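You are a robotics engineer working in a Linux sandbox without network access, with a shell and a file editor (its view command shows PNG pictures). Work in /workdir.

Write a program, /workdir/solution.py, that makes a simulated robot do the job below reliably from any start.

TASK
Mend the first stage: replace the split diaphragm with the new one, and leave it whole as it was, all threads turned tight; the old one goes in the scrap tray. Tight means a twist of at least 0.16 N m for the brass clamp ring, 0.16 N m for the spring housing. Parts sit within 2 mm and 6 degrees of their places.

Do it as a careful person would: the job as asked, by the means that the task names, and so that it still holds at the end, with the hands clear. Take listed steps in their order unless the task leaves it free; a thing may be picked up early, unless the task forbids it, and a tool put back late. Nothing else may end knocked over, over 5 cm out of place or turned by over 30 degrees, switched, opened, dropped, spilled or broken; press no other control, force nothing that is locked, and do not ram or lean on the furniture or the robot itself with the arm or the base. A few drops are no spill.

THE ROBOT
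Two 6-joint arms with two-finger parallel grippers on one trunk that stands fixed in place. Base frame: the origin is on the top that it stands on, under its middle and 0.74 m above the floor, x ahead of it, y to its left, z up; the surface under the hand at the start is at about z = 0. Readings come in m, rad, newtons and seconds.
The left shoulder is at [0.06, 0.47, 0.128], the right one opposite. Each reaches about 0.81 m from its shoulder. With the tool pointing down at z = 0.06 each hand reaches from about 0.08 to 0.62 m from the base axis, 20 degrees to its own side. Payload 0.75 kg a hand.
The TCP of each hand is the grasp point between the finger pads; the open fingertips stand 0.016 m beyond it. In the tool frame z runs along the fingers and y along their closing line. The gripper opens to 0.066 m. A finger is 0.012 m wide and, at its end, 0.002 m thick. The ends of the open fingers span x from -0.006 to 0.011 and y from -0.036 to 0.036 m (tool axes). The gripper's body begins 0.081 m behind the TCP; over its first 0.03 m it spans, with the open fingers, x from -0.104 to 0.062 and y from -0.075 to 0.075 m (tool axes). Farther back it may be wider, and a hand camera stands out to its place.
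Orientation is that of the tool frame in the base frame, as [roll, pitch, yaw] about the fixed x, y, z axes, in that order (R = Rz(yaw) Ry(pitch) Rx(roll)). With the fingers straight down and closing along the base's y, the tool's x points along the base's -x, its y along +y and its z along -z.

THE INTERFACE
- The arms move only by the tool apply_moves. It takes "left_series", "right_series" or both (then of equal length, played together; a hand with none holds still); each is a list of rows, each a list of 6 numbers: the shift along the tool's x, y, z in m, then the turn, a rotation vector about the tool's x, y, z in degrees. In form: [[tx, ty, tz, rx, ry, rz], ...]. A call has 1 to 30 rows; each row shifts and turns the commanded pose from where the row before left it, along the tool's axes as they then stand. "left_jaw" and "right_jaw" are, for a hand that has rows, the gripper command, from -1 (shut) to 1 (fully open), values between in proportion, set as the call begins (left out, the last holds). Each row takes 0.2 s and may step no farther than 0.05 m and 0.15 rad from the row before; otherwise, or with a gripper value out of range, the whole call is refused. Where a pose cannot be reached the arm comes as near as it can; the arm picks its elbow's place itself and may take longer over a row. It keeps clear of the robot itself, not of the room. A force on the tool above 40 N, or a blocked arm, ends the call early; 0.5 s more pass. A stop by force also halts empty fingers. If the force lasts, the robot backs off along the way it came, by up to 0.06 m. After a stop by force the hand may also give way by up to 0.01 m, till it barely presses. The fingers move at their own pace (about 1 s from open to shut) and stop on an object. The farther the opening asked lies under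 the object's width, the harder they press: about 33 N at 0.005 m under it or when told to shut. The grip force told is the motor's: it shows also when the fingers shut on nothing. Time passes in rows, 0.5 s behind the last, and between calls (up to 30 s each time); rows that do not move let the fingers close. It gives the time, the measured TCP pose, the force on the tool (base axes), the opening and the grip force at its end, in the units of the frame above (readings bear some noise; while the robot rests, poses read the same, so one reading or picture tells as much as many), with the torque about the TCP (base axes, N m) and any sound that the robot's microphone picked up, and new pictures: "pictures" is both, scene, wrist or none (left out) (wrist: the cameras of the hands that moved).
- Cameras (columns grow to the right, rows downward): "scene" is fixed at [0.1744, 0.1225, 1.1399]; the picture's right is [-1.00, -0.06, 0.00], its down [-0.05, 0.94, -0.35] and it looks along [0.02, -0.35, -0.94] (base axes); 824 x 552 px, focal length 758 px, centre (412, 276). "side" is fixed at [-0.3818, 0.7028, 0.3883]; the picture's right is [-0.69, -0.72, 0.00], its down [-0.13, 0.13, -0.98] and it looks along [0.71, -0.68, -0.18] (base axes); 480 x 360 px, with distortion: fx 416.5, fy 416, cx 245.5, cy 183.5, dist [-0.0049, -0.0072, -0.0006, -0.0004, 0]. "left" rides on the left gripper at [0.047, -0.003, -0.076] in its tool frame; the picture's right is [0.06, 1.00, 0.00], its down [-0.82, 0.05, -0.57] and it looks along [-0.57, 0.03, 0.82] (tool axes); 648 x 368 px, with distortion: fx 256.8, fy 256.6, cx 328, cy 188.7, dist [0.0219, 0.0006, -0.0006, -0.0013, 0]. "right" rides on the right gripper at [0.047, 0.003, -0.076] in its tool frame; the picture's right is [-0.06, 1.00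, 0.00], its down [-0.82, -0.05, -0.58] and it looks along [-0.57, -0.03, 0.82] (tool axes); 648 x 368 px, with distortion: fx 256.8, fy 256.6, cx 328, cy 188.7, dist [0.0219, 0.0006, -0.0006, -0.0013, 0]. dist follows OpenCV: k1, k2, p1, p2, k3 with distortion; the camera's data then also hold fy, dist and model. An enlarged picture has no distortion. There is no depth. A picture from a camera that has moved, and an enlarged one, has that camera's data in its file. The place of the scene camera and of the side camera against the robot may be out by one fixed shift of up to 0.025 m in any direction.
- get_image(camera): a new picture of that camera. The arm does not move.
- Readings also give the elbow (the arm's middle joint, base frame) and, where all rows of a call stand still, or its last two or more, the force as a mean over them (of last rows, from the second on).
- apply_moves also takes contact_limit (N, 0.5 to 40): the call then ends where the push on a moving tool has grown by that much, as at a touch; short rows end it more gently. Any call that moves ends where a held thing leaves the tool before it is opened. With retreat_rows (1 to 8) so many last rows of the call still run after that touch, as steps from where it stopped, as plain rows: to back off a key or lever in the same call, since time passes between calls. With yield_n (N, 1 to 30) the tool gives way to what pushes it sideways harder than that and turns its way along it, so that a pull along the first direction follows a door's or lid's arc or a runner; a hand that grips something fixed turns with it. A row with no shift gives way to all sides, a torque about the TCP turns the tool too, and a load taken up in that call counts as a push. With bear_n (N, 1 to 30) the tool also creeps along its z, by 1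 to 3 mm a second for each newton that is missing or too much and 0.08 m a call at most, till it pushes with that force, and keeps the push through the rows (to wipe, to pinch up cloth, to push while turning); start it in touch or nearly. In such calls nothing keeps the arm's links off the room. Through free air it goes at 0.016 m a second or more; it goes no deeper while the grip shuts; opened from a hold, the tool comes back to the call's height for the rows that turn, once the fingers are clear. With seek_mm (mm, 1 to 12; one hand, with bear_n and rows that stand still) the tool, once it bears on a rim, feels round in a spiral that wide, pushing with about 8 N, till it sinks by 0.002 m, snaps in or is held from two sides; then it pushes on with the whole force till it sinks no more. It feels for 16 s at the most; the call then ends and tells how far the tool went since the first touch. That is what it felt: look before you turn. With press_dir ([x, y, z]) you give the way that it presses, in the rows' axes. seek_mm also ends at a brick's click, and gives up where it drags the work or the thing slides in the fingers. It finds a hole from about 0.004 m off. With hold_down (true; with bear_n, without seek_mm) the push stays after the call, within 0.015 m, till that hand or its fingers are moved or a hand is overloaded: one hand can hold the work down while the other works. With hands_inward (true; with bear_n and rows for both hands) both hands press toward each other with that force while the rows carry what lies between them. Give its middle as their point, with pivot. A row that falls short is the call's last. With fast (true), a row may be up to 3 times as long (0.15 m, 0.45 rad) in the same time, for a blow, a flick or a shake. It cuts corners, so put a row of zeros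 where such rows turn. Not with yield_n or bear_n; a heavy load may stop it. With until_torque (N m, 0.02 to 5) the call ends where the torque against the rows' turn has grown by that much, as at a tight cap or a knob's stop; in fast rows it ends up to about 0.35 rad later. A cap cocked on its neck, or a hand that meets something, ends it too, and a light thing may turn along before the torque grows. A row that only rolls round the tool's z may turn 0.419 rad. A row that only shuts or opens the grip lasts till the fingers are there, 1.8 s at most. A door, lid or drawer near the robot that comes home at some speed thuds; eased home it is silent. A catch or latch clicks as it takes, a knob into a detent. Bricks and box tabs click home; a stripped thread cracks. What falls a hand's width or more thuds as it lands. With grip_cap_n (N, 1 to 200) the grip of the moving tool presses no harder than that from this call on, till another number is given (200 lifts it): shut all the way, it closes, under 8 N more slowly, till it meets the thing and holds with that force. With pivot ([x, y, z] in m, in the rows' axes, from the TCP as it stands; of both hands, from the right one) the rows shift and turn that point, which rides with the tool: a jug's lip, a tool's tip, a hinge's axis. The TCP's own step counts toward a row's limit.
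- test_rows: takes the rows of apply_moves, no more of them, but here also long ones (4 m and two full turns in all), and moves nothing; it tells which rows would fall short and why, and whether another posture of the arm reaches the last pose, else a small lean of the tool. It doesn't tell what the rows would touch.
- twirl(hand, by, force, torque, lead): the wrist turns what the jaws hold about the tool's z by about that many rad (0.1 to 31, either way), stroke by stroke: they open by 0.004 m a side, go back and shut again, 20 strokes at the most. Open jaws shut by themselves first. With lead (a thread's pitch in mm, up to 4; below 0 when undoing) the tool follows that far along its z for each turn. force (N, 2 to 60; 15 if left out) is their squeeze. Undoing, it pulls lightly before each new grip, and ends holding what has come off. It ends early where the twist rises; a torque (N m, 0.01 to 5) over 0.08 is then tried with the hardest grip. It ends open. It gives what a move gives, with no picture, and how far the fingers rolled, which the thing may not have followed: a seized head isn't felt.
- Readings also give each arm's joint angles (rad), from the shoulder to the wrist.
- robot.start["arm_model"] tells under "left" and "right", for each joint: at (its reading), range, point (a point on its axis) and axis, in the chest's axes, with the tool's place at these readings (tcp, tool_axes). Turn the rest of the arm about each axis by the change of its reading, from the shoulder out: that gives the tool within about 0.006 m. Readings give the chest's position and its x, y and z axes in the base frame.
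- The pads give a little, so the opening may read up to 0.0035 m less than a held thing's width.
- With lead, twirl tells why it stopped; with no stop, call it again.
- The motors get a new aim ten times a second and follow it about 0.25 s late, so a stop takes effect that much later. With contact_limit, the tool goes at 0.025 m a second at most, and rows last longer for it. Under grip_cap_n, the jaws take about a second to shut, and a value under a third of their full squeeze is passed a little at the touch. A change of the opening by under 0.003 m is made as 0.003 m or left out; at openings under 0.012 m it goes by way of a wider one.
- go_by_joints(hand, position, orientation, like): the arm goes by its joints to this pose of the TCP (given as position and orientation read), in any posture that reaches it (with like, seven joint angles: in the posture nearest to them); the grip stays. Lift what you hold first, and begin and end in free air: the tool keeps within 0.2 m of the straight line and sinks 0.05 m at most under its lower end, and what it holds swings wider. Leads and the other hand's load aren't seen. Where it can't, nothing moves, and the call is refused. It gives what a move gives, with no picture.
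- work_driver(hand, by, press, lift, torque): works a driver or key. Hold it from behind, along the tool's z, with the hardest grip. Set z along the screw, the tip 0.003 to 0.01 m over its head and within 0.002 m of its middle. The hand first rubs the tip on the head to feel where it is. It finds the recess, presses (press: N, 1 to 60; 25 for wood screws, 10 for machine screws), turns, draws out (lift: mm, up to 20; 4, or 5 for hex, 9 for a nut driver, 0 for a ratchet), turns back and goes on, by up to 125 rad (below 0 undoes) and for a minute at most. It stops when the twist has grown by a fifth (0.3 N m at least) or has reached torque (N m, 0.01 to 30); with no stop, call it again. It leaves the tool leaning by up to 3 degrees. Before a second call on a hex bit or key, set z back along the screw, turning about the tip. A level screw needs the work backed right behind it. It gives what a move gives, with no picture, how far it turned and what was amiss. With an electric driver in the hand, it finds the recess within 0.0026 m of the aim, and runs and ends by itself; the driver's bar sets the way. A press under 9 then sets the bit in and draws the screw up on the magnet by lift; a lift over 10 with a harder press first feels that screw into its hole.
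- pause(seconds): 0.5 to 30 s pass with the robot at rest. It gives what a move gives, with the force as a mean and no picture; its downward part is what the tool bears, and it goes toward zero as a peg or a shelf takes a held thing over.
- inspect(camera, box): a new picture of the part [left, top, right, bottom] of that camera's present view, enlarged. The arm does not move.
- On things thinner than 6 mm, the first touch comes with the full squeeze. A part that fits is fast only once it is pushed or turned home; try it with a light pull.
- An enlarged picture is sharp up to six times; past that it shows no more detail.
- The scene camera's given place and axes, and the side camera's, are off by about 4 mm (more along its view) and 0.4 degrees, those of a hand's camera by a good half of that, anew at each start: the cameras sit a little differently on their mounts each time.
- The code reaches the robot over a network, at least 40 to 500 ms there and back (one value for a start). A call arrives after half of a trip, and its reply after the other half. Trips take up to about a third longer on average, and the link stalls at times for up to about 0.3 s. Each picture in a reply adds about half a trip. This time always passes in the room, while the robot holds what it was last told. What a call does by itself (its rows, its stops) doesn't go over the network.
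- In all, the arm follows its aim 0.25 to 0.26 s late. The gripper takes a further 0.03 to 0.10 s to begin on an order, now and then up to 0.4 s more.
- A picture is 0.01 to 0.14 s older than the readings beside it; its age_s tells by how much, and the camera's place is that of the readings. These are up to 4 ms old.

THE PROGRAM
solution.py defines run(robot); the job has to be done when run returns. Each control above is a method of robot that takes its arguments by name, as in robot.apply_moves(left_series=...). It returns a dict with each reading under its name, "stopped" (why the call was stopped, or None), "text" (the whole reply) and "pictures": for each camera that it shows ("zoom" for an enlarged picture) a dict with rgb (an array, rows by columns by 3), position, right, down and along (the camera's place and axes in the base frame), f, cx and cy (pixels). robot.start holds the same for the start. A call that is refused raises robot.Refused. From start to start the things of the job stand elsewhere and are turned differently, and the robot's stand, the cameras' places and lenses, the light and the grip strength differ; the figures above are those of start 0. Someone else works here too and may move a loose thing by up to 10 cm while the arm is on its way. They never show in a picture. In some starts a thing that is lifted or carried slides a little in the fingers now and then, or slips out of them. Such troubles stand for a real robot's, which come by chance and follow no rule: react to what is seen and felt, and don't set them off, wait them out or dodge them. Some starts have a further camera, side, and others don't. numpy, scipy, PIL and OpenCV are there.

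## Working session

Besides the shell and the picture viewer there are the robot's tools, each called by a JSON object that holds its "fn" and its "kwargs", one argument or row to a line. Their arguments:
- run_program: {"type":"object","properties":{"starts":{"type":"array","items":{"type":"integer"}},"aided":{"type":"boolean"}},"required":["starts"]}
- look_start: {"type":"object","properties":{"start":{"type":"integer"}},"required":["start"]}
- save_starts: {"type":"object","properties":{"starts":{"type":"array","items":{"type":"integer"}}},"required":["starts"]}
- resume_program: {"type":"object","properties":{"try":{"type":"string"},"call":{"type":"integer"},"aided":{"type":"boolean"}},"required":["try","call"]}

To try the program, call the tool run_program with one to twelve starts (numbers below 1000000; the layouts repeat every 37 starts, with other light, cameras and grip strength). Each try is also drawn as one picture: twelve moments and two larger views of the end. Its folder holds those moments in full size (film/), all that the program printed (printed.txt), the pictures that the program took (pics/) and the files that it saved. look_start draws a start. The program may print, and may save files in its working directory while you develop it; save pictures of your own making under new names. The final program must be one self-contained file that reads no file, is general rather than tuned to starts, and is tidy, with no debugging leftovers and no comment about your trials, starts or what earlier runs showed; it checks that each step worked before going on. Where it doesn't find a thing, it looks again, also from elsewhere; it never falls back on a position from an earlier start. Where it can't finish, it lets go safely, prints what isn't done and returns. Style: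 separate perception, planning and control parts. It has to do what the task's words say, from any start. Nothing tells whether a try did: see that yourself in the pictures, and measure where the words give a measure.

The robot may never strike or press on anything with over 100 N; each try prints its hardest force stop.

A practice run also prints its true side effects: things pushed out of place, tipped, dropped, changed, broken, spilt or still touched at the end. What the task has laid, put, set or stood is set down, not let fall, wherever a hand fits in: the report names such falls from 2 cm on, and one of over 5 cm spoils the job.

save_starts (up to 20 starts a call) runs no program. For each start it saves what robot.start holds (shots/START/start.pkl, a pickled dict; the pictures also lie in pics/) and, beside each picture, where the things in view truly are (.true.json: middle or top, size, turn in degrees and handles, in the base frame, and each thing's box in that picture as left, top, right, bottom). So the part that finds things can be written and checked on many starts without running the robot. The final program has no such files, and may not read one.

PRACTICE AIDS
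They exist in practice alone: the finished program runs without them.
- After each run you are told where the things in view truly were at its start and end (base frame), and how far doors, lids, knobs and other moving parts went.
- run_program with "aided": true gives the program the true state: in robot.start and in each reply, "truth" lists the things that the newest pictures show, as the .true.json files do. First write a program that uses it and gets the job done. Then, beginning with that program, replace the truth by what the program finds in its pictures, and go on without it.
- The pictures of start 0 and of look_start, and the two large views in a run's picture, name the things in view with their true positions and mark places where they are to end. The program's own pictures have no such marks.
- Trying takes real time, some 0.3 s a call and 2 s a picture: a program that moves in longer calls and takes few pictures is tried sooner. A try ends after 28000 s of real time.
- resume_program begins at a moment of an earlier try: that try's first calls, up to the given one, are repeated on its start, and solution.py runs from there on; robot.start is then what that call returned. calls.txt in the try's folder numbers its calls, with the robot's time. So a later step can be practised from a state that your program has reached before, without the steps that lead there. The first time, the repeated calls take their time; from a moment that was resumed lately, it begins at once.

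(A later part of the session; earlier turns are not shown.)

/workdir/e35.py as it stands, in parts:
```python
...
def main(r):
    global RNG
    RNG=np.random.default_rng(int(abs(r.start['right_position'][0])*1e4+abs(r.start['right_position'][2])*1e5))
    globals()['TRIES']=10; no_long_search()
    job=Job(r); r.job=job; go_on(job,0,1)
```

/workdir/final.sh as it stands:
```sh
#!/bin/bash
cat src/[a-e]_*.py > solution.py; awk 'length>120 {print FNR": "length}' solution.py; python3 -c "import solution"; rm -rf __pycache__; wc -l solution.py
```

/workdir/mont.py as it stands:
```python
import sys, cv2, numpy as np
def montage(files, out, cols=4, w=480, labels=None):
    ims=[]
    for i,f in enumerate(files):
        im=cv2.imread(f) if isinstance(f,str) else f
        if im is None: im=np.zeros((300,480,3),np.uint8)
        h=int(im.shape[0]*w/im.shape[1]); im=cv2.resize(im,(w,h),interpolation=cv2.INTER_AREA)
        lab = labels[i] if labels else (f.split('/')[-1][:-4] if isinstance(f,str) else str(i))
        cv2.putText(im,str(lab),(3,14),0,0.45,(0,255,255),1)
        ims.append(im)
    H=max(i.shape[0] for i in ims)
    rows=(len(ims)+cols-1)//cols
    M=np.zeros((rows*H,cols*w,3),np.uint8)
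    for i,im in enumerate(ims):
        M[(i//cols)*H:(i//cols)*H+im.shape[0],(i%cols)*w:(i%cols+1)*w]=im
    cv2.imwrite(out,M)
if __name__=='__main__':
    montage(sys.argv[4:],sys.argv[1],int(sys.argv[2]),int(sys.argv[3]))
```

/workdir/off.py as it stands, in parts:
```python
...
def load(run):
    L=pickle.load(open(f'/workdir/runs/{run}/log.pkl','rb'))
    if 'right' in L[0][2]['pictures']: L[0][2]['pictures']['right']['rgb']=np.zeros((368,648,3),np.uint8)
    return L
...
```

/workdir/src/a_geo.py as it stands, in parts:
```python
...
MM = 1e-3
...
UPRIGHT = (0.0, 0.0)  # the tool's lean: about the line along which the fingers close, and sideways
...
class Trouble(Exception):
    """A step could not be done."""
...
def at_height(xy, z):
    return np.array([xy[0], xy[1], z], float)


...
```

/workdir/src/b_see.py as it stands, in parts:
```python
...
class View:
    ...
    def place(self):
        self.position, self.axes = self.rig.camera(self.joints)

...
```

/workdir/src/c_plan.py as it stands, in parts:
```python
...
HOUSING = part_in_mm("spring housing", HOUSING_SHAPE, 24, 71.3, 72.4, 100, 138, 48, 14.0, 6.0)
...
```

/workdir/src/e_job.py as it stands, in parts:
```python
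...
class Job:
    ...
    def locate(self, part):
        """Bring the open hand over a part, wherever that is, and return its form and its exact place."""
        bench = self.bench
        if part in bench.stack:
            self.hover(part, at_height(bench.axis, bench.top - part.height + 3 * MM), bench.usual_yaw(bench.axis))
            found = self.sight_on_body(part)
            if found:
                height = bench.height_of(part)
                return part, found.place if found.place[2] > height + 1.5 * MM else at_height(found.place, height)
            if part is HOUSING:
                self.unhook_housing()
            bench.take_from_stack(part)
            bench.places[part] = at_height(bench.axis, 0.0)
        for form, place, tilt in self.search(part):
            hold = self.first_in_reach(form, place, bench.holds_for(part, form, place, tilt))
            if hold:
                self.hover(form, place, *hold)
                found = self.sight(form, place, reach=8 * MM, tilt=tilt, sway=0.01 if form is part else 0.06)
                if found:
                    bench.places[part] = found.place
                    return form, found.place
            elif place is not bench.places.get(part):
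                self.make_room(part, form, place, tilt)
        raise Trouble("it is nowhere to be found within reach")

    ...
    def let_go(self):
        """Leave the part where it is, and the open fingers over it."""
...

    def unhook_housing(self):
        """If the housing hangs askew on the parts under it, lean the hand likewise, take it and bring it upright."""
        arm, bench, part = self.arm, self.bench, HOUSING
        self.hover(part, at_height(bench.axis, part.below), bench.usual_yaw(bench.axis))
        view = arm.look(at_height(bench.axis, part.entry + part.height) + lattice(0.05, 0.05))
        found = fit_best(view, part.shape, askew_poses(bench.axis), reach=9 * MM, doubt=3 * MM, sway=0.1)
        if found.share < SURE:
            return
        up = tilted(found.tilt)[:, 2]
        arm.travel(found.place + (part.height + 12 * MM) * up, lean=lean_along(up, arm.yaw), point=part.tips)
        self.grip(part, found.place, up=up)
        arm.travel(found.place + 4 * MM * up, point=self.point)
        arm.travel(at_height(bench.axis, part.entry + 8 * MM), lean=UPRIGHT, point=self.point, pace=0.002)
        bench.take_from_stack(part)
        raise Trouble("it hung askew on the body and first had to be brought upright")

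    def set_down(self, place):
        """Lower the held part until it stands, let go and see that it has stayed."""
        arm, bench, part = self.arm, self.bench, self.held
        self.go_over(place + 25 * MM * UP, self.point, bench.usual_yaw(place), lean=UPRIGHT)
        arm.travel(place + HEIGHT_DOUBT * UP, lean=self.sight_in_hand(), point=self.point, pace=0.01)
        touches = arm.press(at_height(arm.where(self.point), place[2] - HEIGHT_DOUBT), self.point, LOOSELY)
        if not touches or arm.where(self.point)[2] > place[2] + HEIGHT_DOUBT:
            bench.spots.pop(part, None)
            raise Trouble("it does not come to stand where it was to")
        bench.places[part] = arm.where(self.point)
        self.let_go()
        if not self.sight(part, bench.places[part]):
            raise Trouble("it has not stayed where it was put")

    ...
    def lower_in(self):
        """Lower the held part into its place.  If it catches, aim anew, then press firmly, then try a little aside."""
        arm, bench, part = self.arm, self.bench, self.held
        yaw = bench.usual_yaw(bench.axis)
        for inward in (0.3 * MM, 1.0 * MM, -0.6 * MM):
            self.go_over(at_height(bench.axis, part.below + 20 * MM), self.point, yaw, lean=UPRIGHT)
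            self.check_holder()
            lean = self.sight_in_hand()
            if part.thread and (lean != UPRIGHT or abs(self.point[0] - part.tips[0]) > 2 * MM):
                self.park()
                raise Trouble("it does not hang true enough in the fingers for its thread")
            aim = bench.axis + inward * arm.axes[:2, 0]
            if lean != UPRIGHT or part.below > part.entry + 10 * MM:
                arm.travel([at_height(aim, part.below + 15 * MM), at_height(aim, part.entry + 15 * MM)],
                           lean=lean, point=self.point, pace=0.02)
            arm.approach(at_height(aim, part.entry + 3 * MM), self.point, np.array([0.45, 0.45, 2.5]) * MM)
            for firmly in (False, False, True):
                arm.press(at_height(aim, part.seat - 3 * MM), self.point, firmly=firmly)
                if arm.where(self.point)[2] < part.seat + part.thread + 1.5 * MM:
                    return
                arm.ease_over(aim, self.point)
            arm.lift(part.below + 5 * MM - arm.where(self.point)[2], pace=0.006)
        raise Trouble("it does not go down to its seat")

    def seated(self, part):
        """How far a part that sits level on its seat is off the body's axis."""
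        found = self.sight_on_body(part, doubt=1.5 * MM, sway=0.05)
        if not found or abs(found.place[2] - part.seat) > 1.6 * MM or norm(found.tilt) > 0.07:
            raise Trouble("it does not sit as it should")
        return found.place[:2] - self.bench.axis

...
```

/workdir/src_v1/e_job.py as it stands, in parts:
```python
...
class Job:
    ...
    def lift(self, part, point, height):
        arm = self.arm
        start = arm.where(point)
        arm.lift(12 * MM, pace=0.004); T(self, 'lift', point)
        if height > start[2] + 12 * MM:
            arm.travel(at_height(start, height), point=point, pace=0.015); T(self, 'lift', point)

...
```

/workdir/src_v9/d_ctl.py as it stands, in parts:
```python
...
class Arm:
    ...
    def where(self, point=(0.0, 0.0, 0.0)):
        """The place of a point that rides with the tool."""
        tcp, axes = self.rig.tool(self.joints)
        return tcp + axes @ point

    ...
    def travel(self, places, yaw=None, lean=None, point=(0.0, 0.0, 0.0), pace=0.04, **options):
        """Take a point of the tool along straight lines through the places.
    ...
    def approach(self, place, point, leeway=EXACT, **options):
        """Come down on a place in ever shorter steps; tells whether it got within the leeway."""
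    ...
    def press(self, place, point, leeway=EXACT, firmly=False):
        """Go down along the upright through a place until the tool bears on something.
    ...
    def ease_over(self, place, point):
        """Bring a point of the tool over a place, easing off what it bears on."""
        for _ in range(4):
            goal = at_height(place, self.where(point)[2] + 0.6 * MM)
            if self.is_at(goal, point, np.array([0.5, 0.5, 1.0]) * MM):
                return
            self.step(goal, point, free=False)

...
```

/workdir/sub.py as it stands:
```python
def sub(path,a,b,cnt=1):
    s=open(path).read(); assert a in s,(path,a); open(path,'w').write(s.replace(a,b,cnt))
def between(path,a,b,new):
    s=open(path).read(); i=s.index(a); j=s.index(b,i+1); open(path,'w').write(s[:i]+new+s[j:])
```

```bash
cd /workdir; for s in 173 117 175 164 86 169; do echo "== $s"; grep -E ">> |Trying to|GAVE UP|ALL DONE|Traceback|!!|heard" runs/056_start$s/out.txt | grep -v "cocked by" | sed 's/Trying to [^:]*: /   T: /' | uniq -c | cut -c6-170; done; for a in 173 164; do echo "== $a"; n=$(grep -n "unhook" runs/056_start$a/out.txt | head -1| cut -d: -f1); sed -n "$n,$((n+45))p" runs/056_start$a/out.txt | awk '/unhook/ && /fit/ {l=$0; next} {if(l){print l; l=""} print}' | grep -vE "mark|holder|sight_on_body" | cut -c1-215 | sed 's/ j6=[^ ]*//; s/Tz=[^ ]* //' | head -15; done; f=""; for s in 173 175 164 86 169 117; do f="$f $(ls runs/056_start$s/film/*.png | tail -1)"; done; python3 - <<'E'
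import cv2,glob,pickle
from mont import montage
ims=[]
for s in (173,175,164,86,169,117):
    f=sorted(glob.glob(f'runs/056_start{s}/c*_scene.png'))[-1]; im=cv2.imread(f)
    L=pickle.load(open(f'runs/056_start{s}/log.pkl','rb')); t={x['name']:x for x in L[-1][2]['truth']}
    b=t['first stage body']; k=[k for k in b if 'box' in k]
    print(s,{n:t[n]['tilt'] for n in ('main spring','red spring guide','black spring pad') if n in t})
E
```

```text
== 173
 1 >> cock # 59 dir 45 s 0.25 ([16, 12, 75], 31)
 1    T: it hung askew on the body and first had to be brought upright.
 1 #79 recover.rise.lift t=121 p=[ 285.1 -328.5  160. ] tilt=[-0.  -0.1] j6=-0.02 F=[0, 2, -7] Tz=-0.02 w=47.9 heard: thud
 1 ALL DONE
== 117
 1 >> cock # 61 dir 216 s 0.25 ([0, 0, 78], 0)
 1 >> cock # 81 dir 83 s 0.25 ([0, 0, 78], 0)
 1 >> cock # 101 dir 210 s 0.25 ([-13, -10, 80], 26)
 1    T: it hung askew on the body and first had to be brought upright.
 1 ALL DONE
== 175
 1 >> cock # 60 dir 330 s 0.25 ([12, -6, 80], 23)
 1    T: it hung askew on the body and first had to be brought upright.
 1 ALL DONE
== 164
 1 >> cock # 62 dir 316 s 0.25 ([10, -9, 80], 22)
 1    T: it hung askew on the body and first had to be brought upright.
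 1 ALL DONE
== 86
 1 !! #51 MOVED first stage body [0.269, -0.308, 0.045] -68.0 -> [0.266, -0.308, 0.045] -66.0
 1 >> cock # 60 dir 251 s 0.25 ([0, 0, 78], 0)
 1 >> cock # 80 dir 30 s 0.25 ([13, 5, 77], 23)
 1    T: it hung askew on the body and first had to be brought upright.
 1 ALL DONE
== 169
 1 >> cock # 67 dir 131 s 0.25 ([-7, 8, 78], 17)
 1    T: it hung askew on the body and first had to be brought upright.
 1    T: it was not to be made out between the fingers.
 1 !! #134 MOVED scrap tray [0.303, -0.151, 0.011] -73.0 -> [0.304, -0.156, 0.011] -72.0
 1 >> cock # 139 dir 91 s 0.25 ([0, 12, 77], 22)
 1    T: it hung askew on the body and first had to be brought upright.
 1 ALL DONE
== 173
  #69 fit locate.unhook_housing.fit_best spring housi d=[ 3.3  2.6 -1.8] at [ 290.  -325.1   89.7] tilt=[-17.6  23.3] share=0.88 | spring [296, -314, 75] y155 t31 ; first [280, -326, 0] y-81 t0
#70 locate.unhook_housing.travel t=108 tips=[ 325.5 -300.7  159.1] tilt=[-17.9  23.5] F=[-8, -6, -3] w=64.0 
#71 unhook_housing.grip.travel t=110 tips=[ 298.1 -317.9  107.4] tilt=[-17.6  23.7] F=[8, 6, 0] w=64.0 
#72 grip.approach.step t=112 tips=[ 295.4 -320.5  103.7] tilt=[-17.7  23.7] F=[8, 6, -1] w=64.0 
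#73 grip.approach.step t=113 tips=[ 296.5 -321.3  101.4] tilt=[-17.3  23.4] F=[6, 5, 1] w=64.0 
#74 grip.approach.step t=114 tips=[ 295.9 -320.4  101.3] tilt=[-17.4  23.3] F=[7, 5, 0] w=64.0 
#75 unhook_housing.grip.relax t=115 tips=[ 296.1 -320.8  101.4] tilt=[-17.4  23.3] F=[1, 2, 0] w=47.9 
#76 locate.unhook_housing.travel t=116 p=[ 292.3 -324.3   93.9] tilt=[-17.6  23.3] F=[-8, -5, -3] w=47.9 
#77 locate.unhook_housing.travel t=119 p=[ 286.1 -328.   107.9] tilt=[ 0.2 -0.2] F=[6, 5, 0] w=47.9 
Trying to take off the spring housing: it hung askew on the body and first had to be brought upright.
#78 recover.rise.relax t=120 p=[ 285.5 -328.6  108. ] tilt=[ 0.  -0.1] F=[-1, -1, -5] w=47.9 
#79 recover.rise.lift t=121 p=[ 285.1 -328.5  160. ] tilt=[-0.  -0.1] F=[0, 2, -7] w=47.9 heard: thud
#80 set_down.go_over.travel t=125 p=[208.7 -71.8  19.1] tilt=[-1.  -0.1] F=[1, 2, 3] w=47.9 
  #81 fit set_down.sight_in_hand.fit_best spring housi d=[-0.9 -2.4 -1. ] at [207.9 -74.3  19.5] tilt=[-2.6 -0.3] share=0.82 | spring [201, -72, 17] y-162 t3 ; first [280, -326, 0] y-81 t0
#82 park.set_down.travel t=127 p=[211.9 -70.5   5.2] tilt=[0.  0.2] F=[1, 1, 2] w=47.9 
== 164
  #72 fit locate.unhook_housing.fit_best spring housi d=[ 0.1  0.9 -1.2] at [ 292.3 -310.3   90.2] tilt=[15.2 16.3] share=0.84 | spring [290, -322, 80] y133 t22 ; first [280, -313, 0] y-106 t0
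#73 locate.unhook_housing.travel t=118 tips=[ 316.3 -332.2  165.3] tilt=[15.5 16.3] F=[1, 1, 3] w=64.0 
#74 unhook_housing.grip.travel t=120 tips=[ 299.8 -315.8  110.1] tilt=[15.5 16. ] F=[2, 0, 4] w=64.0 
#75 grip.approach.step t=121 tips=[ 296.9 -312.5  106. ] tilt=[15.5 16. ] F=[2, -1, 4] w=64.0 
#76 grip.approach.step t=123 tips=[ 296.7 -314.   103. ] tilt=[15.5 16.2] F=[1, 0, 5] w=64.0 
#77 unhook_housing.grip.relax t=124 tips=[ 296.6 -314.2  102.5] tilt=[15.4 16.2] F=[4, 1, 0] w=47.9 
#78 locate.unhook_housing.travel t=125 p=[ 293.3 -312.2   93.6] tilt=[14.9 16.3] F=[-1, 0, -9] w=47.9 
#79 locate.unhook_housing.travel t=128 p=[ 292.1 -310.5  108.2] tilt=[ 0.2 -0.2] F=[9, 5, 1] w=47.9 
Trying to take off the spring housing: it hung askew on the body and first had to be brought upright.
#80 recover.rise.relax t=129 p=[ 292.  -310.4  108.3] tilt=[ 0.2 -0.3] F=[0, 1, -2] w=47.9 
#81 recover.rise.lift t=131 p=[ 291.1 -311.2  156.6] tilt=[-0.  0.] F=[-1, 0, -9] w=47.9 
#82 set_down.go_over.travel t=135 p=[212.  -80.5  23.1] tilt=[-0.5 -0.1] F=[2, 3, 2] w=47.9 
  #83 fit set_down.sight_in_hand.fit_best spring housi d=[ 0.4 -0.7 -0.5] at [212.4 -81.2  24. ] tilt=[-1.3 -0.3] share=0.85 | spring [200, -82, 25] y167 t1 ; first [280, -313, 0] y-106 t0
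#84 park.set_down.travel t=137 p=[211.4 -80.4   7.1] tilt=[-0.  -0.3] F=[2, 4, 3] w=47.9 
#85 set_down.press.step t=138 p=[211.  -80.8   4.3] tilt=[-0.  -0.2] F=[1, 4, 3] w=47.9 
173 {'main spring': 13, 'red spring guide': 90, 'black spring pad': 13}
175 {'main spring': 24, 'red spring guide': 24, 'black spring pad': 24}
164 {'main spring': 27, 'red spring guide': 27}
86 {'main spring': 12, 'red spring guide': 12}
169 {'main spring': 27, 'red spring guide': 27}
117 {}
```

```bash
cd /workdir && cat > ed.py <<'E'
from sub import *
A,B,C,J='src/a_geo.py','src/b_see.py','src/c_plan.py','src/e_job.py'
sub(J,'self.unhook_housing()','self.straighten_housing()')
between(J,'    def unhook_housing','        arm, bench, part = self.arm, self.bench, HOUSING','''    def straighten_housing(self):
        """If the housing hangs askew on the parts under it, take it with a hand that leans likewise.

        It is then brought upright and lowered to its thread, which stands the spring inside it upright too.
        """
''')
between(J,'        arm.travel(found.place + 4 * MM * up, point=self.point)','    def set_down','''        arm.travel(found.place + 2 * MM * up, point=self.point)
        arm.travel(at_height(bench.axis, part.entry + 4 * MM), lean=UPRIGHT, point=self.point, pace=0.002)
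        bench.undone = part.full_turn
        self.sink(bench.axis)
        self.let_go()
        raise Trouble("it hung askew on the body and first had to be set straight")

''')
between(J,'            arm.approach(at_height(aim, part.entry + 3 * MM), self.point','    def seated','''            if self.sink(aim):
                return
            arm.lift(part.below + 5 * MM - arm.where(self.point)[2], pace=0.006)
        raise Trouble("it does not go down to its seat")

    def sink(self, aim):
        """Press the held part down over a point, at last firmly; tells whether it has got to its seat or thread."""
        arm, part = self.arm, self.held
        arm.approach(at_height(aim, part.entry + 3 * MM), self.point, np.array([0.45, 0.45, 2.5]) * MM)
        for firmly in (False, False, True):
            arm.press(at_height(aim, part.seat - 3 * MM), self.point, firmly=firmly)
            if arm.where(self.point)[2] < part.seat + part.thread + 1.5 * MM:
                return True
            arm.ease_over(aim, self.point)
        return False

''')
sub(J,'''Lower the held part into its place.  If it catches, aim anew, then press firmly, then try a little aside.''','''Lower the held part into its place.  If it catches, raise it, aim anew and try a little aside.''')
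E
python3 ed.py; sed -i 's/go_on(job,0,1)/go_on(job,0,3)/; s/LEFT=3/LEFT=2/; s/\]=10;/]=8;/' e35.py; ./mk.sh e35.py; grep -n "def lower_in" -A36 src/e_job.py
```

```text
423:    def lower_in(self):
424-        """Lower the held part into its place.  If it catches, raise it, aim anew and try a little aside."""
425-        arm, bench, part = self.arm, self.bench, self.held
426-        yaw = bench.usual_yaw(bench.axis)
427-        for inward in (0.3 * MM, 1.0 * MM, -0.6 * MM):
428-            self.go_over(at_height(bench.axis, part.below + 20 * MM), self.point, yaw, lean=UPRIGHT)
429-            self.check_holder()
430-            lean = self.sight_in_hand()
431-            if part.thread and (lean != UPRIGHT or abs(self.point[0] - part.tips[0]) > 2 * MM):
432-                self.park()
433-                raise Trouble("it does not hang true enough in the fingers for its thread")
434-            aim = bench.axis + inward * arm.axes[:2, 0]
435-            if lean != UPRIGHT or part.below > part.entry + 10 * MM:
436-                arm.travel([at_height(aim, part.below + 15 * MM), at_height(aim, part.entry + 15 * MM)],
437-                           lean=lean, point=self.point, pace=0.02)
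438-            if self.sink(aim):
439-                return
440-            arm.lift(part.below + 5 * MM - arm.where(self.point)[2], pace=0.006)
441-        raise Trouble("it does not go down to its seat")
442-
443-    def sink(self, aim):
444-        """Press the held part down over a point, at last firmly; tells whether it has got to its seat or thread."""
445-        arm, part = self.arm, self.held
446-        arm.approach(at_height(aim, part.entry + 3 * MM), self.point, np.array([0.45, 0.45, 2.5]) * MM)
447-        for firmly in (False, False, True):
448-            arm.press(at_height(aim, part.seat - 3 * MM), self.point, firmly=firmly)
449-            if arm.where(self.point)[2] < part.seat + part.thread + 1.5 * MM:
450-                return True
451-            arm.ease_over(aim, self.point)
452-        return False
453-
454-    def seated(self, part):
455-        """How far a part that sits level on its seat is off the body's axis."""
456-        found = self.sight_on_body(part, doubt=1.5 * MM, sway=0.05)
457-        if not found or abs(found.place[2] - part.seat) > 1.6 * MM or norm(found.tilt) > 0.07:
458-            raise Trouble("it does not sit as it should")
459-        return found.place[:2] - self.bench.axis
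```

{"fn": "run_program", "kwargs": {
  "starts": [173,117,175,164,86,169],
  "aided": true
}}

```text
start 173: the program ran to its end; ended at 263 s after 190 calls; force stops 0; side effects: none; picture: runs/057_start173/film.png
truly, at the start (base frame, m): first stage body middle [0.282, -0.327, 0.045], turned -82.0 degrees; new diaphragm middle [0.308, -0.533, 0.023], turned -107.0 degrees; spring housing middle [0.282, -0.327, 0.108], turned -82.0 degrees; reducer scrap top [0.301, -0.142, 0.004], turned -74.0 degrees; first stage leaflet middle [0.509, -0.343, 0.133], turned -101.0 degrees; orange towel middle [0.247, 0.31, 0.019], its own corners [[0.218, 0.262, 0.003], [0.162, 0.346, 0.003], [0.197, 0.359, 0.04], [0.371, 0.226, 0.003]], 36% lying open; new part board middle [0.304, -0.532, 0.009], turned -107.0 degrees; scrap tray middle [0.301, -0.142, 0.011], turned -74.0 degrees
truly, at the end (base frame, m): first stage body middle [0.281, -0.327, 0.045], turned -82.0 degrees; new diaphragm middle [0.308, -0.533, 0.023], turned -107.0 degrees; white thrust ring middle [0.282, -0.326, 0.092], turned -81.0 degrees; black spring pad middle [0.174, -0.178, 0.009], turned -45.0 degrees; red spring guide middle [0.135, -0.268, 0.03], turned -48.0 degrees; brass clamp ring middle [0.281, -0.327, 0.091], turned -82.0 degrees; spring housing middle [0.203, -0.069, 0.036], turned -159.0 degrees; split diaphragm middle [0.281, -0.326, 0.091], turned -81.0 degrees; reducer scrap top [0.301, -0.142, 0.004], turned -74.0 degrees; scrap tray middle [0.301, -0.142, 0.011], turned -74.0 degrees; orange towel middle [0.247, 0.31, 0.019], its own corners [[0.218, 0.262, 0.003], [0.162, 0.346, 0.003], [0.197, 0.359, 0.04], [0.371, 0.226, 0.003]], 36%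 lying open; first stage leaflet middle [0.509, -0.343, 0.133], turned -101.0 degrees; new part board middle [0.304, -0.532, 0.009], turned -107.0 degrees

start 117: the program ran to its end; ended at 199 s after 155 calls; force stops 0; side effects: none; picture: runs/057_start117/film.png
truly, at the start (base frame, m): first stage body middle [0.278, -0.3, 0.045], turned -110.0 degrees; new diaphragm middle [0.309, -0.493, 0.023], turned -101.0 degrees; spring housing middle [0.278, -0.3, 0.108], turned -110.0 degrees; reducer scrap top [0.303, -0.123, 0.004], turned -87.0 degrees; orange towel middle [0.247, 0.31, 0.019], its own corners [[0.218, 0.262, 0.003], [0.162, 0.346, 0.003], [0.197, 0.359, 0.04], [0.371, 0.226, 0.003]], 36% lying open; new part board middle [0.305, -0.492, 0.009], turned -101.0 degrees; first stage leaflet middle [0.502, -0.268, 0.133], turned -95.0 degrees
truly, at the end (base frame, m): first stage body middle [0.276, -0.3, 0.045], turned -109.0 degrees; new diaphragm middle [0.309, -0.493, 0.023], turned -101.0 degrees; black spring pad middle [0.153, -0.168, 0.009], turned -74.0 degrees; main spring middle [0.123, -0.268, 0.014], turned -75.0 degrees; red spring guide middle [0.122, -0.267, 0.03], turned -70.0 degrees; spring housing middle [0.202, -0.061, 0.036], turned 157.0 degrees; reducer scrap top [0.303, -0.123, 0.004], turned -87.0 degrees; scrap tray middle [0.303, -0.123, 0.011], turned -87.0 degrees; orange towel middle [0.247, 0.31, 0.019], its own corners [[0.218, 0.262, 0.003], [0.162, 0.346, 0.003], [0.197, 0.359, 0.04], [0.371, 0.226, 0.003]], 36% lying open; first stage leaflet middle [0.502, -0.268, 0.133], turned -95.0 degrees; new part board middle [0.305, -0.492, 0.009], turned -101.0 degrees

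start 175: the program ran to its end; ended at 328 s after 223 calls; force stops 0; side effects: none; picture: runs/057_start175/film.png
truly, at the start (base frame, m): first stage body middle [0.267, -0.33, 0.045], turned -97.0 degrees; new diaphragm middle [0.275, -0.491, 0.023], turned -123.0 degrees; spring housing middle [0.267, -0.33, 0.108], turned -97.0 degrees; reducer scrap top [0.303, -0.131, 0.004], turned -84.0 degrees; new part board middle [0.272, -0.489, 0.009], turned -123.0 degrees; orange towel middle [0.247, 0.31, 0.019], its own corners [[0.218, 0.262, 0.003], [0.162, 0.346, 0.003], [0.197, 0.359, 0.04], [0.371, 0.226, 0.003]], 36% lying open; first stage leaflet middle [0.509, -0.264, 0.133], turned -96.0 degrees
truly, at the end (base frame, m): first stage body middle [0.267, -0.33, 0.045], turned -97.0 degrees; new diaphragm middle [0.275, -0.491, 0.023], turned -123.0 degrees; white thrust ring middle [0.266, -0.329, 0.092], turned -97.0 degrees; black spring pad middle [0.192, -0.161, 0.009], turned -59.0 degrees; main spring middle [0.123, -0.261, 0.014], turned -54.0 degrees; red spring guide middle [0.123, -0.261, 0.03], turned -48.0 degrees; brass clamp ring middle [0.267, -0.33, 0.091], turned -97.0 degrees; spring housing middle [0.243, -0.041, 0.036], turned -168.0 degrees; split diaphragm middle [0.266, -0.329, 0.091], turned -97.0 degrees; reducer scrap top [0.303, -0.131, 0.004], turned -84.0 degrees; scrap tray middle [0.303, -0.131, 0.011], turned -84.0 degrees; orange towel middle [0.247, 0.31, 0.019], its own corners [[0.218, 0.262, 0.003], [0.162, 0.346, 0.003], [0.197, 0.359, 0.04], [0.371, 0.226, 0.003]], 36% lying open; first stage leaflet middle [0.509, -0.264, 0.133], turned -96.0 degrees; new part board middle [0.272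, -0.489, 0.009], turned -123.0 degrees

start 164: the program ran to its end; ended at 202 s after 134 calls; force stops 0; side effects: none; picture: runs/057_start164/film.png
truly, at the start (base frame, m): first stage body middle [0.28, -0.314, 0.045], turned -106.0 degrees; new diaphragm middle [0.281, -0.512, 0.023], turned -100.0 degrees; spring housing middle [0.28, -0.314, 0.108], turned -106.0 degrees; reducer scrap top [0.301, -0.146, 0.004], turned -84.0 degrees; first stage leaflet middle [0.493, -0.325, 0.133], turned -97.0 degrees; new part board middle [0.277, -0.511, 0.009], turned -100.0 degrees; scrap tray middle [0.301, -0.146, 0.011], turned -84.0 degrees; orange towel middle [0.247, 0.31, 0.019], its own corners [[0.218, 0.262, 0.003], [0.162, 0.346, 0.003], [0.197, 0.359, 0.04], [0.371, 0.226, 0.003]], 36% lying open
truly, at the end (base frame, m): first stage body middle [0.28, -0.314, 0.045], turned -106.0 degrees; new diaphragm middle [0.281, -0.512, 0.023], turned -100.0 degrees; brass clamp ring middle [0.28, -0.314, 0.091], turned -106.0 degrees; spring housing middle [0.296, -0.288, 0.117], turned 136.0 degrees; reducer scrap top [0.301, -0.146, 0.004], turned -84.0 degrees; first stage leaflet middle [0.493, -0.325, 0.133], turned -97.0 degrees; scrap tray middle [0.301, -0.146, 0.011], turned -84.0 degrees; orange towel middle [0.247, 0.31, 0.019], its own corners [[0.218, 0.262, 0.003], [0.162, 0.346, 0.003], [0.197, 0.359, 0.04], [0.371, 0.226, 0.003]], 36% lying open; new part board middle [0.277, -0.511, 0.009], turned -100.0 degrees

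start 86: the program ran to its end; ended at 314 s after 230 calls; force stops 0; side effects: none; picture: runs/057_start86/film.png
truly, at the start (base frame, m): first stage body middle [0.271, -0.309, 0.045], turned -69.0 degrees; new diaphragm middle [0.304, -0.534, 0.023], turned -108.0 degrees; spring housing middle [0.271, -0.309, 0.108], turned -69.0 degrees; reducer scrap top [0.306, -0.128, 0.004], turned -91.0 degrees; first stage leaflet middle [0.48, -0.307, 0.133], turned -89.0 degrees; new part board middle [0.3, -0.533, 0.009], turned -108.0 degrees; orange towel middle [0.248, 0.31, 0.019], its own corners [[0.218, 0.262, 0.003], [0.162, 0.346, 0.003], [0.197, 0.359, 0.04], [0.371, 0.225, 0.003]], 36% lying open; scrap tray middle [0.306, -0.128, 0.011], turned -91.0 degrees
truly, at the end (base frame, m): first stage body middle [0.27, -0.309, 0.045], turned -69.0 degrees; new diaphragm middle [0.304, -0.534, 0.023], turned -108.0 degrees; white thrust ring middle [0.269, -0.309, 0.092], turned -69.0 degrees; black spring pad middle [0.168, -0.154, 0.009], turned -40.0 degrees; red spring guide middle [0.122, -0.255, 0.03], turned -35.0 degrees; brass clamp ring middle [0.27, -0.309, 0.091], turned -69.0 degrees; spring housing middle [0.218, -0.047, 0.036], turned 175.0 degrees; split diaphragm middle [0.269, -0.309, 0.091], turned -69.0 degrees; reducer scrap top [0.306, -0.128, 0.004], turned -91.0 degrees; scrap tray middle [0.306, -0.128, 0.011], turned -91.0 degrees; orange towel middle [0.248, 0.31, 0.019], its own corners [[0.218, 0.262, 0.003], [0.162, 0.346, 0.003], [0.197, 0.359, 0.04], [0.371, 0.225, 0.003]], 36% lying open; first stage leaflet middle [0.48, -0.307, 0.133], turned -89.0 degrees

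start 169: the program ran to its end; ended at 237 s after 191 calls; force stops 0; side effects: none; picture: runs/057_start169/film.png
truly, at the start (base frame, m): first stage body middle [0.288, -0.326, 0.045], turned -87.0 degrees; new diaphragm middle [0.251, -0.477, 0.023], turned -107.0 degrees; spring housing middle [0.288, -0.326, 0.108], turned -87.0 degrees; reducer scrap top [0.303, -0.151, 0.004], turned -73.0 degrees; first stage leaflet middle [0.51, -0.311, 0.133], turned -92.0 degrees; orange towel middle [0.248, 0.31, 0.019], its own corners [[0.218, 0.262, 0.003], [0.162, 0.346, 0.003], [0.197, 0.359, 0.04], [0.371, 0.225, 0.003]], 36% lying open; scrap tray middle [0.303, -0.151, 0.011], turned -73.0 degrees; new part board middle [0.247, -0.476, 0.009], turned -107.0 degrees
truly, at the end (base frame, m): first stage body middle [0.288, -0.326, 0.045], turned -87.0 degrees; new diaphragm middle [0.251, -0.477, 0.023], turned -107.0 degrees; white thrust ring middle [0.288, -0.326, 0.092], turned -87.0 degrees; black spring pad middle [0.186, -0.167, 0.009], turned -49.0 degrees; main spring middle [0.146, -0.26, 0.014], turned -50.0 degrees; red spring guide middle [0.146, -0.26, 0.03], turned -49.0 degrees; brass clamp ring middle [0.288, -0.326, 0.091], turned -87.0 degrees; spring housing middle [0.264, -0.057, 0.036], turned -157.0 degrees; split diaphragm middle [0.288, -0.327, 0.091], turned -86.0 degrees; reducer scrap top [0.303, -0.151, 0.004], turned -73.0 degrees; scrap tray middle [0.303, -0.151, 0.011], turned -73.0 degrees; orange towel middle [0.248, 0.31, 0.019], its own corners [[0.218, 0.262, 0.003], [0.162, 0.346, 0.003], [0.197, 0.359, 0.04], [0.371, 0.225, 0.003]], 36% lying open; first stage leaflet middle [0.51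, -0.311, 0.133], turned -92.0 degrees; new part board middle [0.247, -0.476, 0.009], turned -107.0 degrees
```

```bash
cd /workdir; for s in 173 117 175 164 86 169; do echo "== $s"; grep -E ">> |Trying to|GAVE UP|ALL DONE|Traceback|!!|heard|Error" runs/057_start$s/out.txt | grep -v "cocked by" | sed 's/Trying to [^:]*: /   T: /' | uniq -c | cut -c6-150; done; for a in 164; do echo "== $a"; n=$(grep -n ">> cock" runs/057_start$a/out.txt | tail -1| cut -d: -f1); sed -n "$((n-5)),$((n+75))p" runs/057_start$a/out.txt | awk '/straighten/ && /fit/ {l=$0; next} {if(l){print l; l=""} print}' | grep -vE "mark|holder|sight_on_body" | cut -c1-215 | sed 's/ j6=[^ ]*//; s/Tz=[^ ]* //' | head -16; done
```

```text
== 173
 1 >> cock # 59 dir 45 s 0.25 ([11, 11, 77], 26)
 1    T: it hung askew on the body and first had to be set straight.
 1 >> cock # 115 dir 201 s 0.25 ([0, 0, 78], 0)
 1 ALL DONE
== 117
 1 >> cock # 58 dir 216 s 0.25 ([0, 0, 78], 0)
 1 >> cock # 79 dir 83 s 0.25 ([0, 0, 78], 0)
 1 ALL DONE
== 175
 1 >> cock # 60 dir 330 s 0.25 ([11, -6, 79], 21)
 1    T: it hung askew on the body and first had to be set straight.
 1 >> cock # 115 dir 311 s 0.25 ([8, -10, 79], 22)
 1    T: it hung askew on the body and first had to be set straight.
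 1 ALL DONE
== 164
 1 >> cock # 59 dir 316 s 0.25 ([10, -9, 80], 22)
 1    T: it hung askew on the body and first had to be set straight.
 1 >> cock # 113 dir 52 s 0.25 ([16, 26, 71], 45)
 2 Traceback (most recent call last):
 1     if not job.attempt(words,action): print('GAVE UP',words); MARK(job,'gaveup'); break
 1     if 'nowhere' in str(t): raise RuntimeError('nowhere')
 1 RuntimeError: nowhere
== 86
 1 >> cock # 58 dir 251 s 0.25 ([-5, -12, 79], 22)
 1    T: it hung askew on the body and first had to be set straight.
 1 >> cock # 113 dir 30 s 0.25 ([10, 9, 77], 24)
 1    T: it hung askew on the body and first had to be set straight.
 1 ALL DONE
== 169
 1 >> cock # 63 dir 131 s 0.25 ([0, 0, 78], 0)
 1 >> cock # 83 dir 91 s 0.25 ([1, 14, 78], 23)
 1    T: it hung askew on the body and first had to be set straight.
 1 ALL DONE
== 164
#109 fetch.pick.travel t=168 p=[ 296.8 -308.1  104.6] tilt=[-0.1 -0. ] F=[2, 1, 3] w=47.9 
#110 fetch.pick.travel t=170 p=[ 294.6 -307.3   96.7] tilt=[-11.4   8.8] F=[-6, -6, -5] w=47.9 
#111 fetch.pick.set_jaws t=171 p=[ 295.2 -307.3   97.1] tilt=[-11.6   8.6] F=[-7, -4, -4] w=64.0 
#112 fetch.pick.lift t=173 tips=[ 298.3 -303.   197.9] tilt=[-11.3   8.2] F=[-1, -1, -7] w=64.0 
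#113 fetch.pick.travel t=175 tips=[ 292.3 -311.3  185. ] tilt=[ 0.2 -0.1] F=[7, 5, 5] w=64.0 
>> cock # 113 dir 52 s 0.25 ([16, 26, 71], 45)
Trying to take off the spring housing: cocked by the test.
#115 recover.recover.relax t=176 tips=[ 292.1 -311.7  185.2] tilt=[ 0.2 -0.2] F=[-2, -1, -2] w=64.0 
#116 recover.rise.relax t=177 tips=[ 292.2 -312.1  185.2] tilt=[ 0.1 -0.2] F=[-2, -1, -3] w=64.0 
#117 recover.rise.lift t=179 tips=[ 292.2 -312.   185.3] tilt=[ 0.1 -0.2] F=[-2, -2, -2] w=64.0 
#118 hover.go_over.travel t=180 tips=[ 295.8 -311.1  163.2] tilt=[-0.2  0.3] F=[1, 2, 6] w=64.0 
#122 hover.go_over.travel t=183 tips=[ 290.4 -309.8  222.2] tilt=[-0. -0.] F=[0, -1, -8] w=64.0 
  #123 fit locate.straighten_housing.fit_best spring housi d=[-10.4   8.   -1.9] at [ 282.3 -303.4   98.1] tilt=[8.3 1.8] share=0.27 | spring [296, -288, 71] y136 t45 ; first [280, -314, 0] y-106 t0
#124 look_round.go_over.travel t=191 tips=[ 273.5 -147.3  241.3] tilt=[-0.5 -2.3] F=[-5, -9, -7] w=64.0 
  #125 outline [[0.315, -0.143, 1.68]] | scrap [301, -146, 0] y-84 t0 ; first [280, -314, 0] y-106 t0 ; spring [296, -288, 71] y136 t45
#126 look_round.go_over.travel t=194 tips=[ 266.7 -310.1  247.1] tilt=[0.4 0.7] F=[6, 6, 4] w=64.0 
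```

```bash
cd /workdir && cp -r src src_v10 && ./final.sh && ./mk.sh e20.py && grep -n "def straighten_housing" -A22 src/e_job.py && grep -n "def check_holder" -A22 src/e_job.py
```

```text
1745 solution.py
287:    def straighten_housing(self):
288-        """If the housing hangs askew on the parts under it, take it with a hand that leans likewise.
289-
290-        It is then brought upright and lowered to its thread, which stands the spring inside it upright too.
291-        """
292-        arm, bench, part = self.arm, self.bench, HOUSING
293-        self.hover(part, at_height(bench.axis, part.below), bench.usual_yaw(bench.axis))
294-        view = arm.look(at_height(bench.axis, part.entry + part.height) + lattice(0.05, 0.05))
295-        found = fit_best(view, part.shape, askew_poses(bench.axis), reach=9 * MM, doubt=3 * MM, sway=0.1)
296-        if found.share < SURE:
297-            return
298-        up = tilted(found.tilt)[:, 2]
299-        arm.travel(found.place + (part.height + 12 * MM) * up, lean=lean_along(up, arm.yaw), point=part.tips)
300-        self.grip(part, found.place, up=up)
301-        arm.travel(found.place + 2 * MM * up, point=self.point)
302-        arm.travel(at_height(bench.axis, part.entry + 4 * MM), lean=UPRIGHT, point=self.point, pace=0.002)
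303-        bench.undone = part.full_turn
304-        self.sink(bench.axis)
305-        self.let_go()
306-        raise Trouble("it hung askew on the body and first had to be set straight")
307-
308-    def set_down(self, place):
309-        """Lower the held part until it stands, let go and see that it has stayed."""
76:    def check_holder(self):
77-        """Make sure of the holder's place from over it; if it has gone, find it before starting anew."""
78-        bench = self.bench
79-        if self.follow(self.arm.look(bench.holder_outline()), bench.holder):
80-            return
81-        if self.held:
82-            self.park()
83-        for view, aim in self.look_round(bench.holder):
84-            guess = spot_plate(view, aim, 0.15)
85-            if guess is not None and self.follow(view, guess):
86-                break
87-        raise Trouble("the holder was not to be seen where it had been")
88-
89-    def follow(self, view, guess):
90-        """Take the holder's place from a view that bears it out; little is needed to see that it has not moved."""
91-        holder, count = follow_holder(view, guess)
92-        if count >= 25:
93-            self.bench.holder = holder
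94-        return count >= (12 if norm(holder[:2] - self.bench.holder[:2]) < 1 * MM else 25)
95-
96-    def search(self, part):
97-        """How a loose part seems to be, as (form, place, tilt), beginning with where it was last."""
98-        bench = self.bench
```

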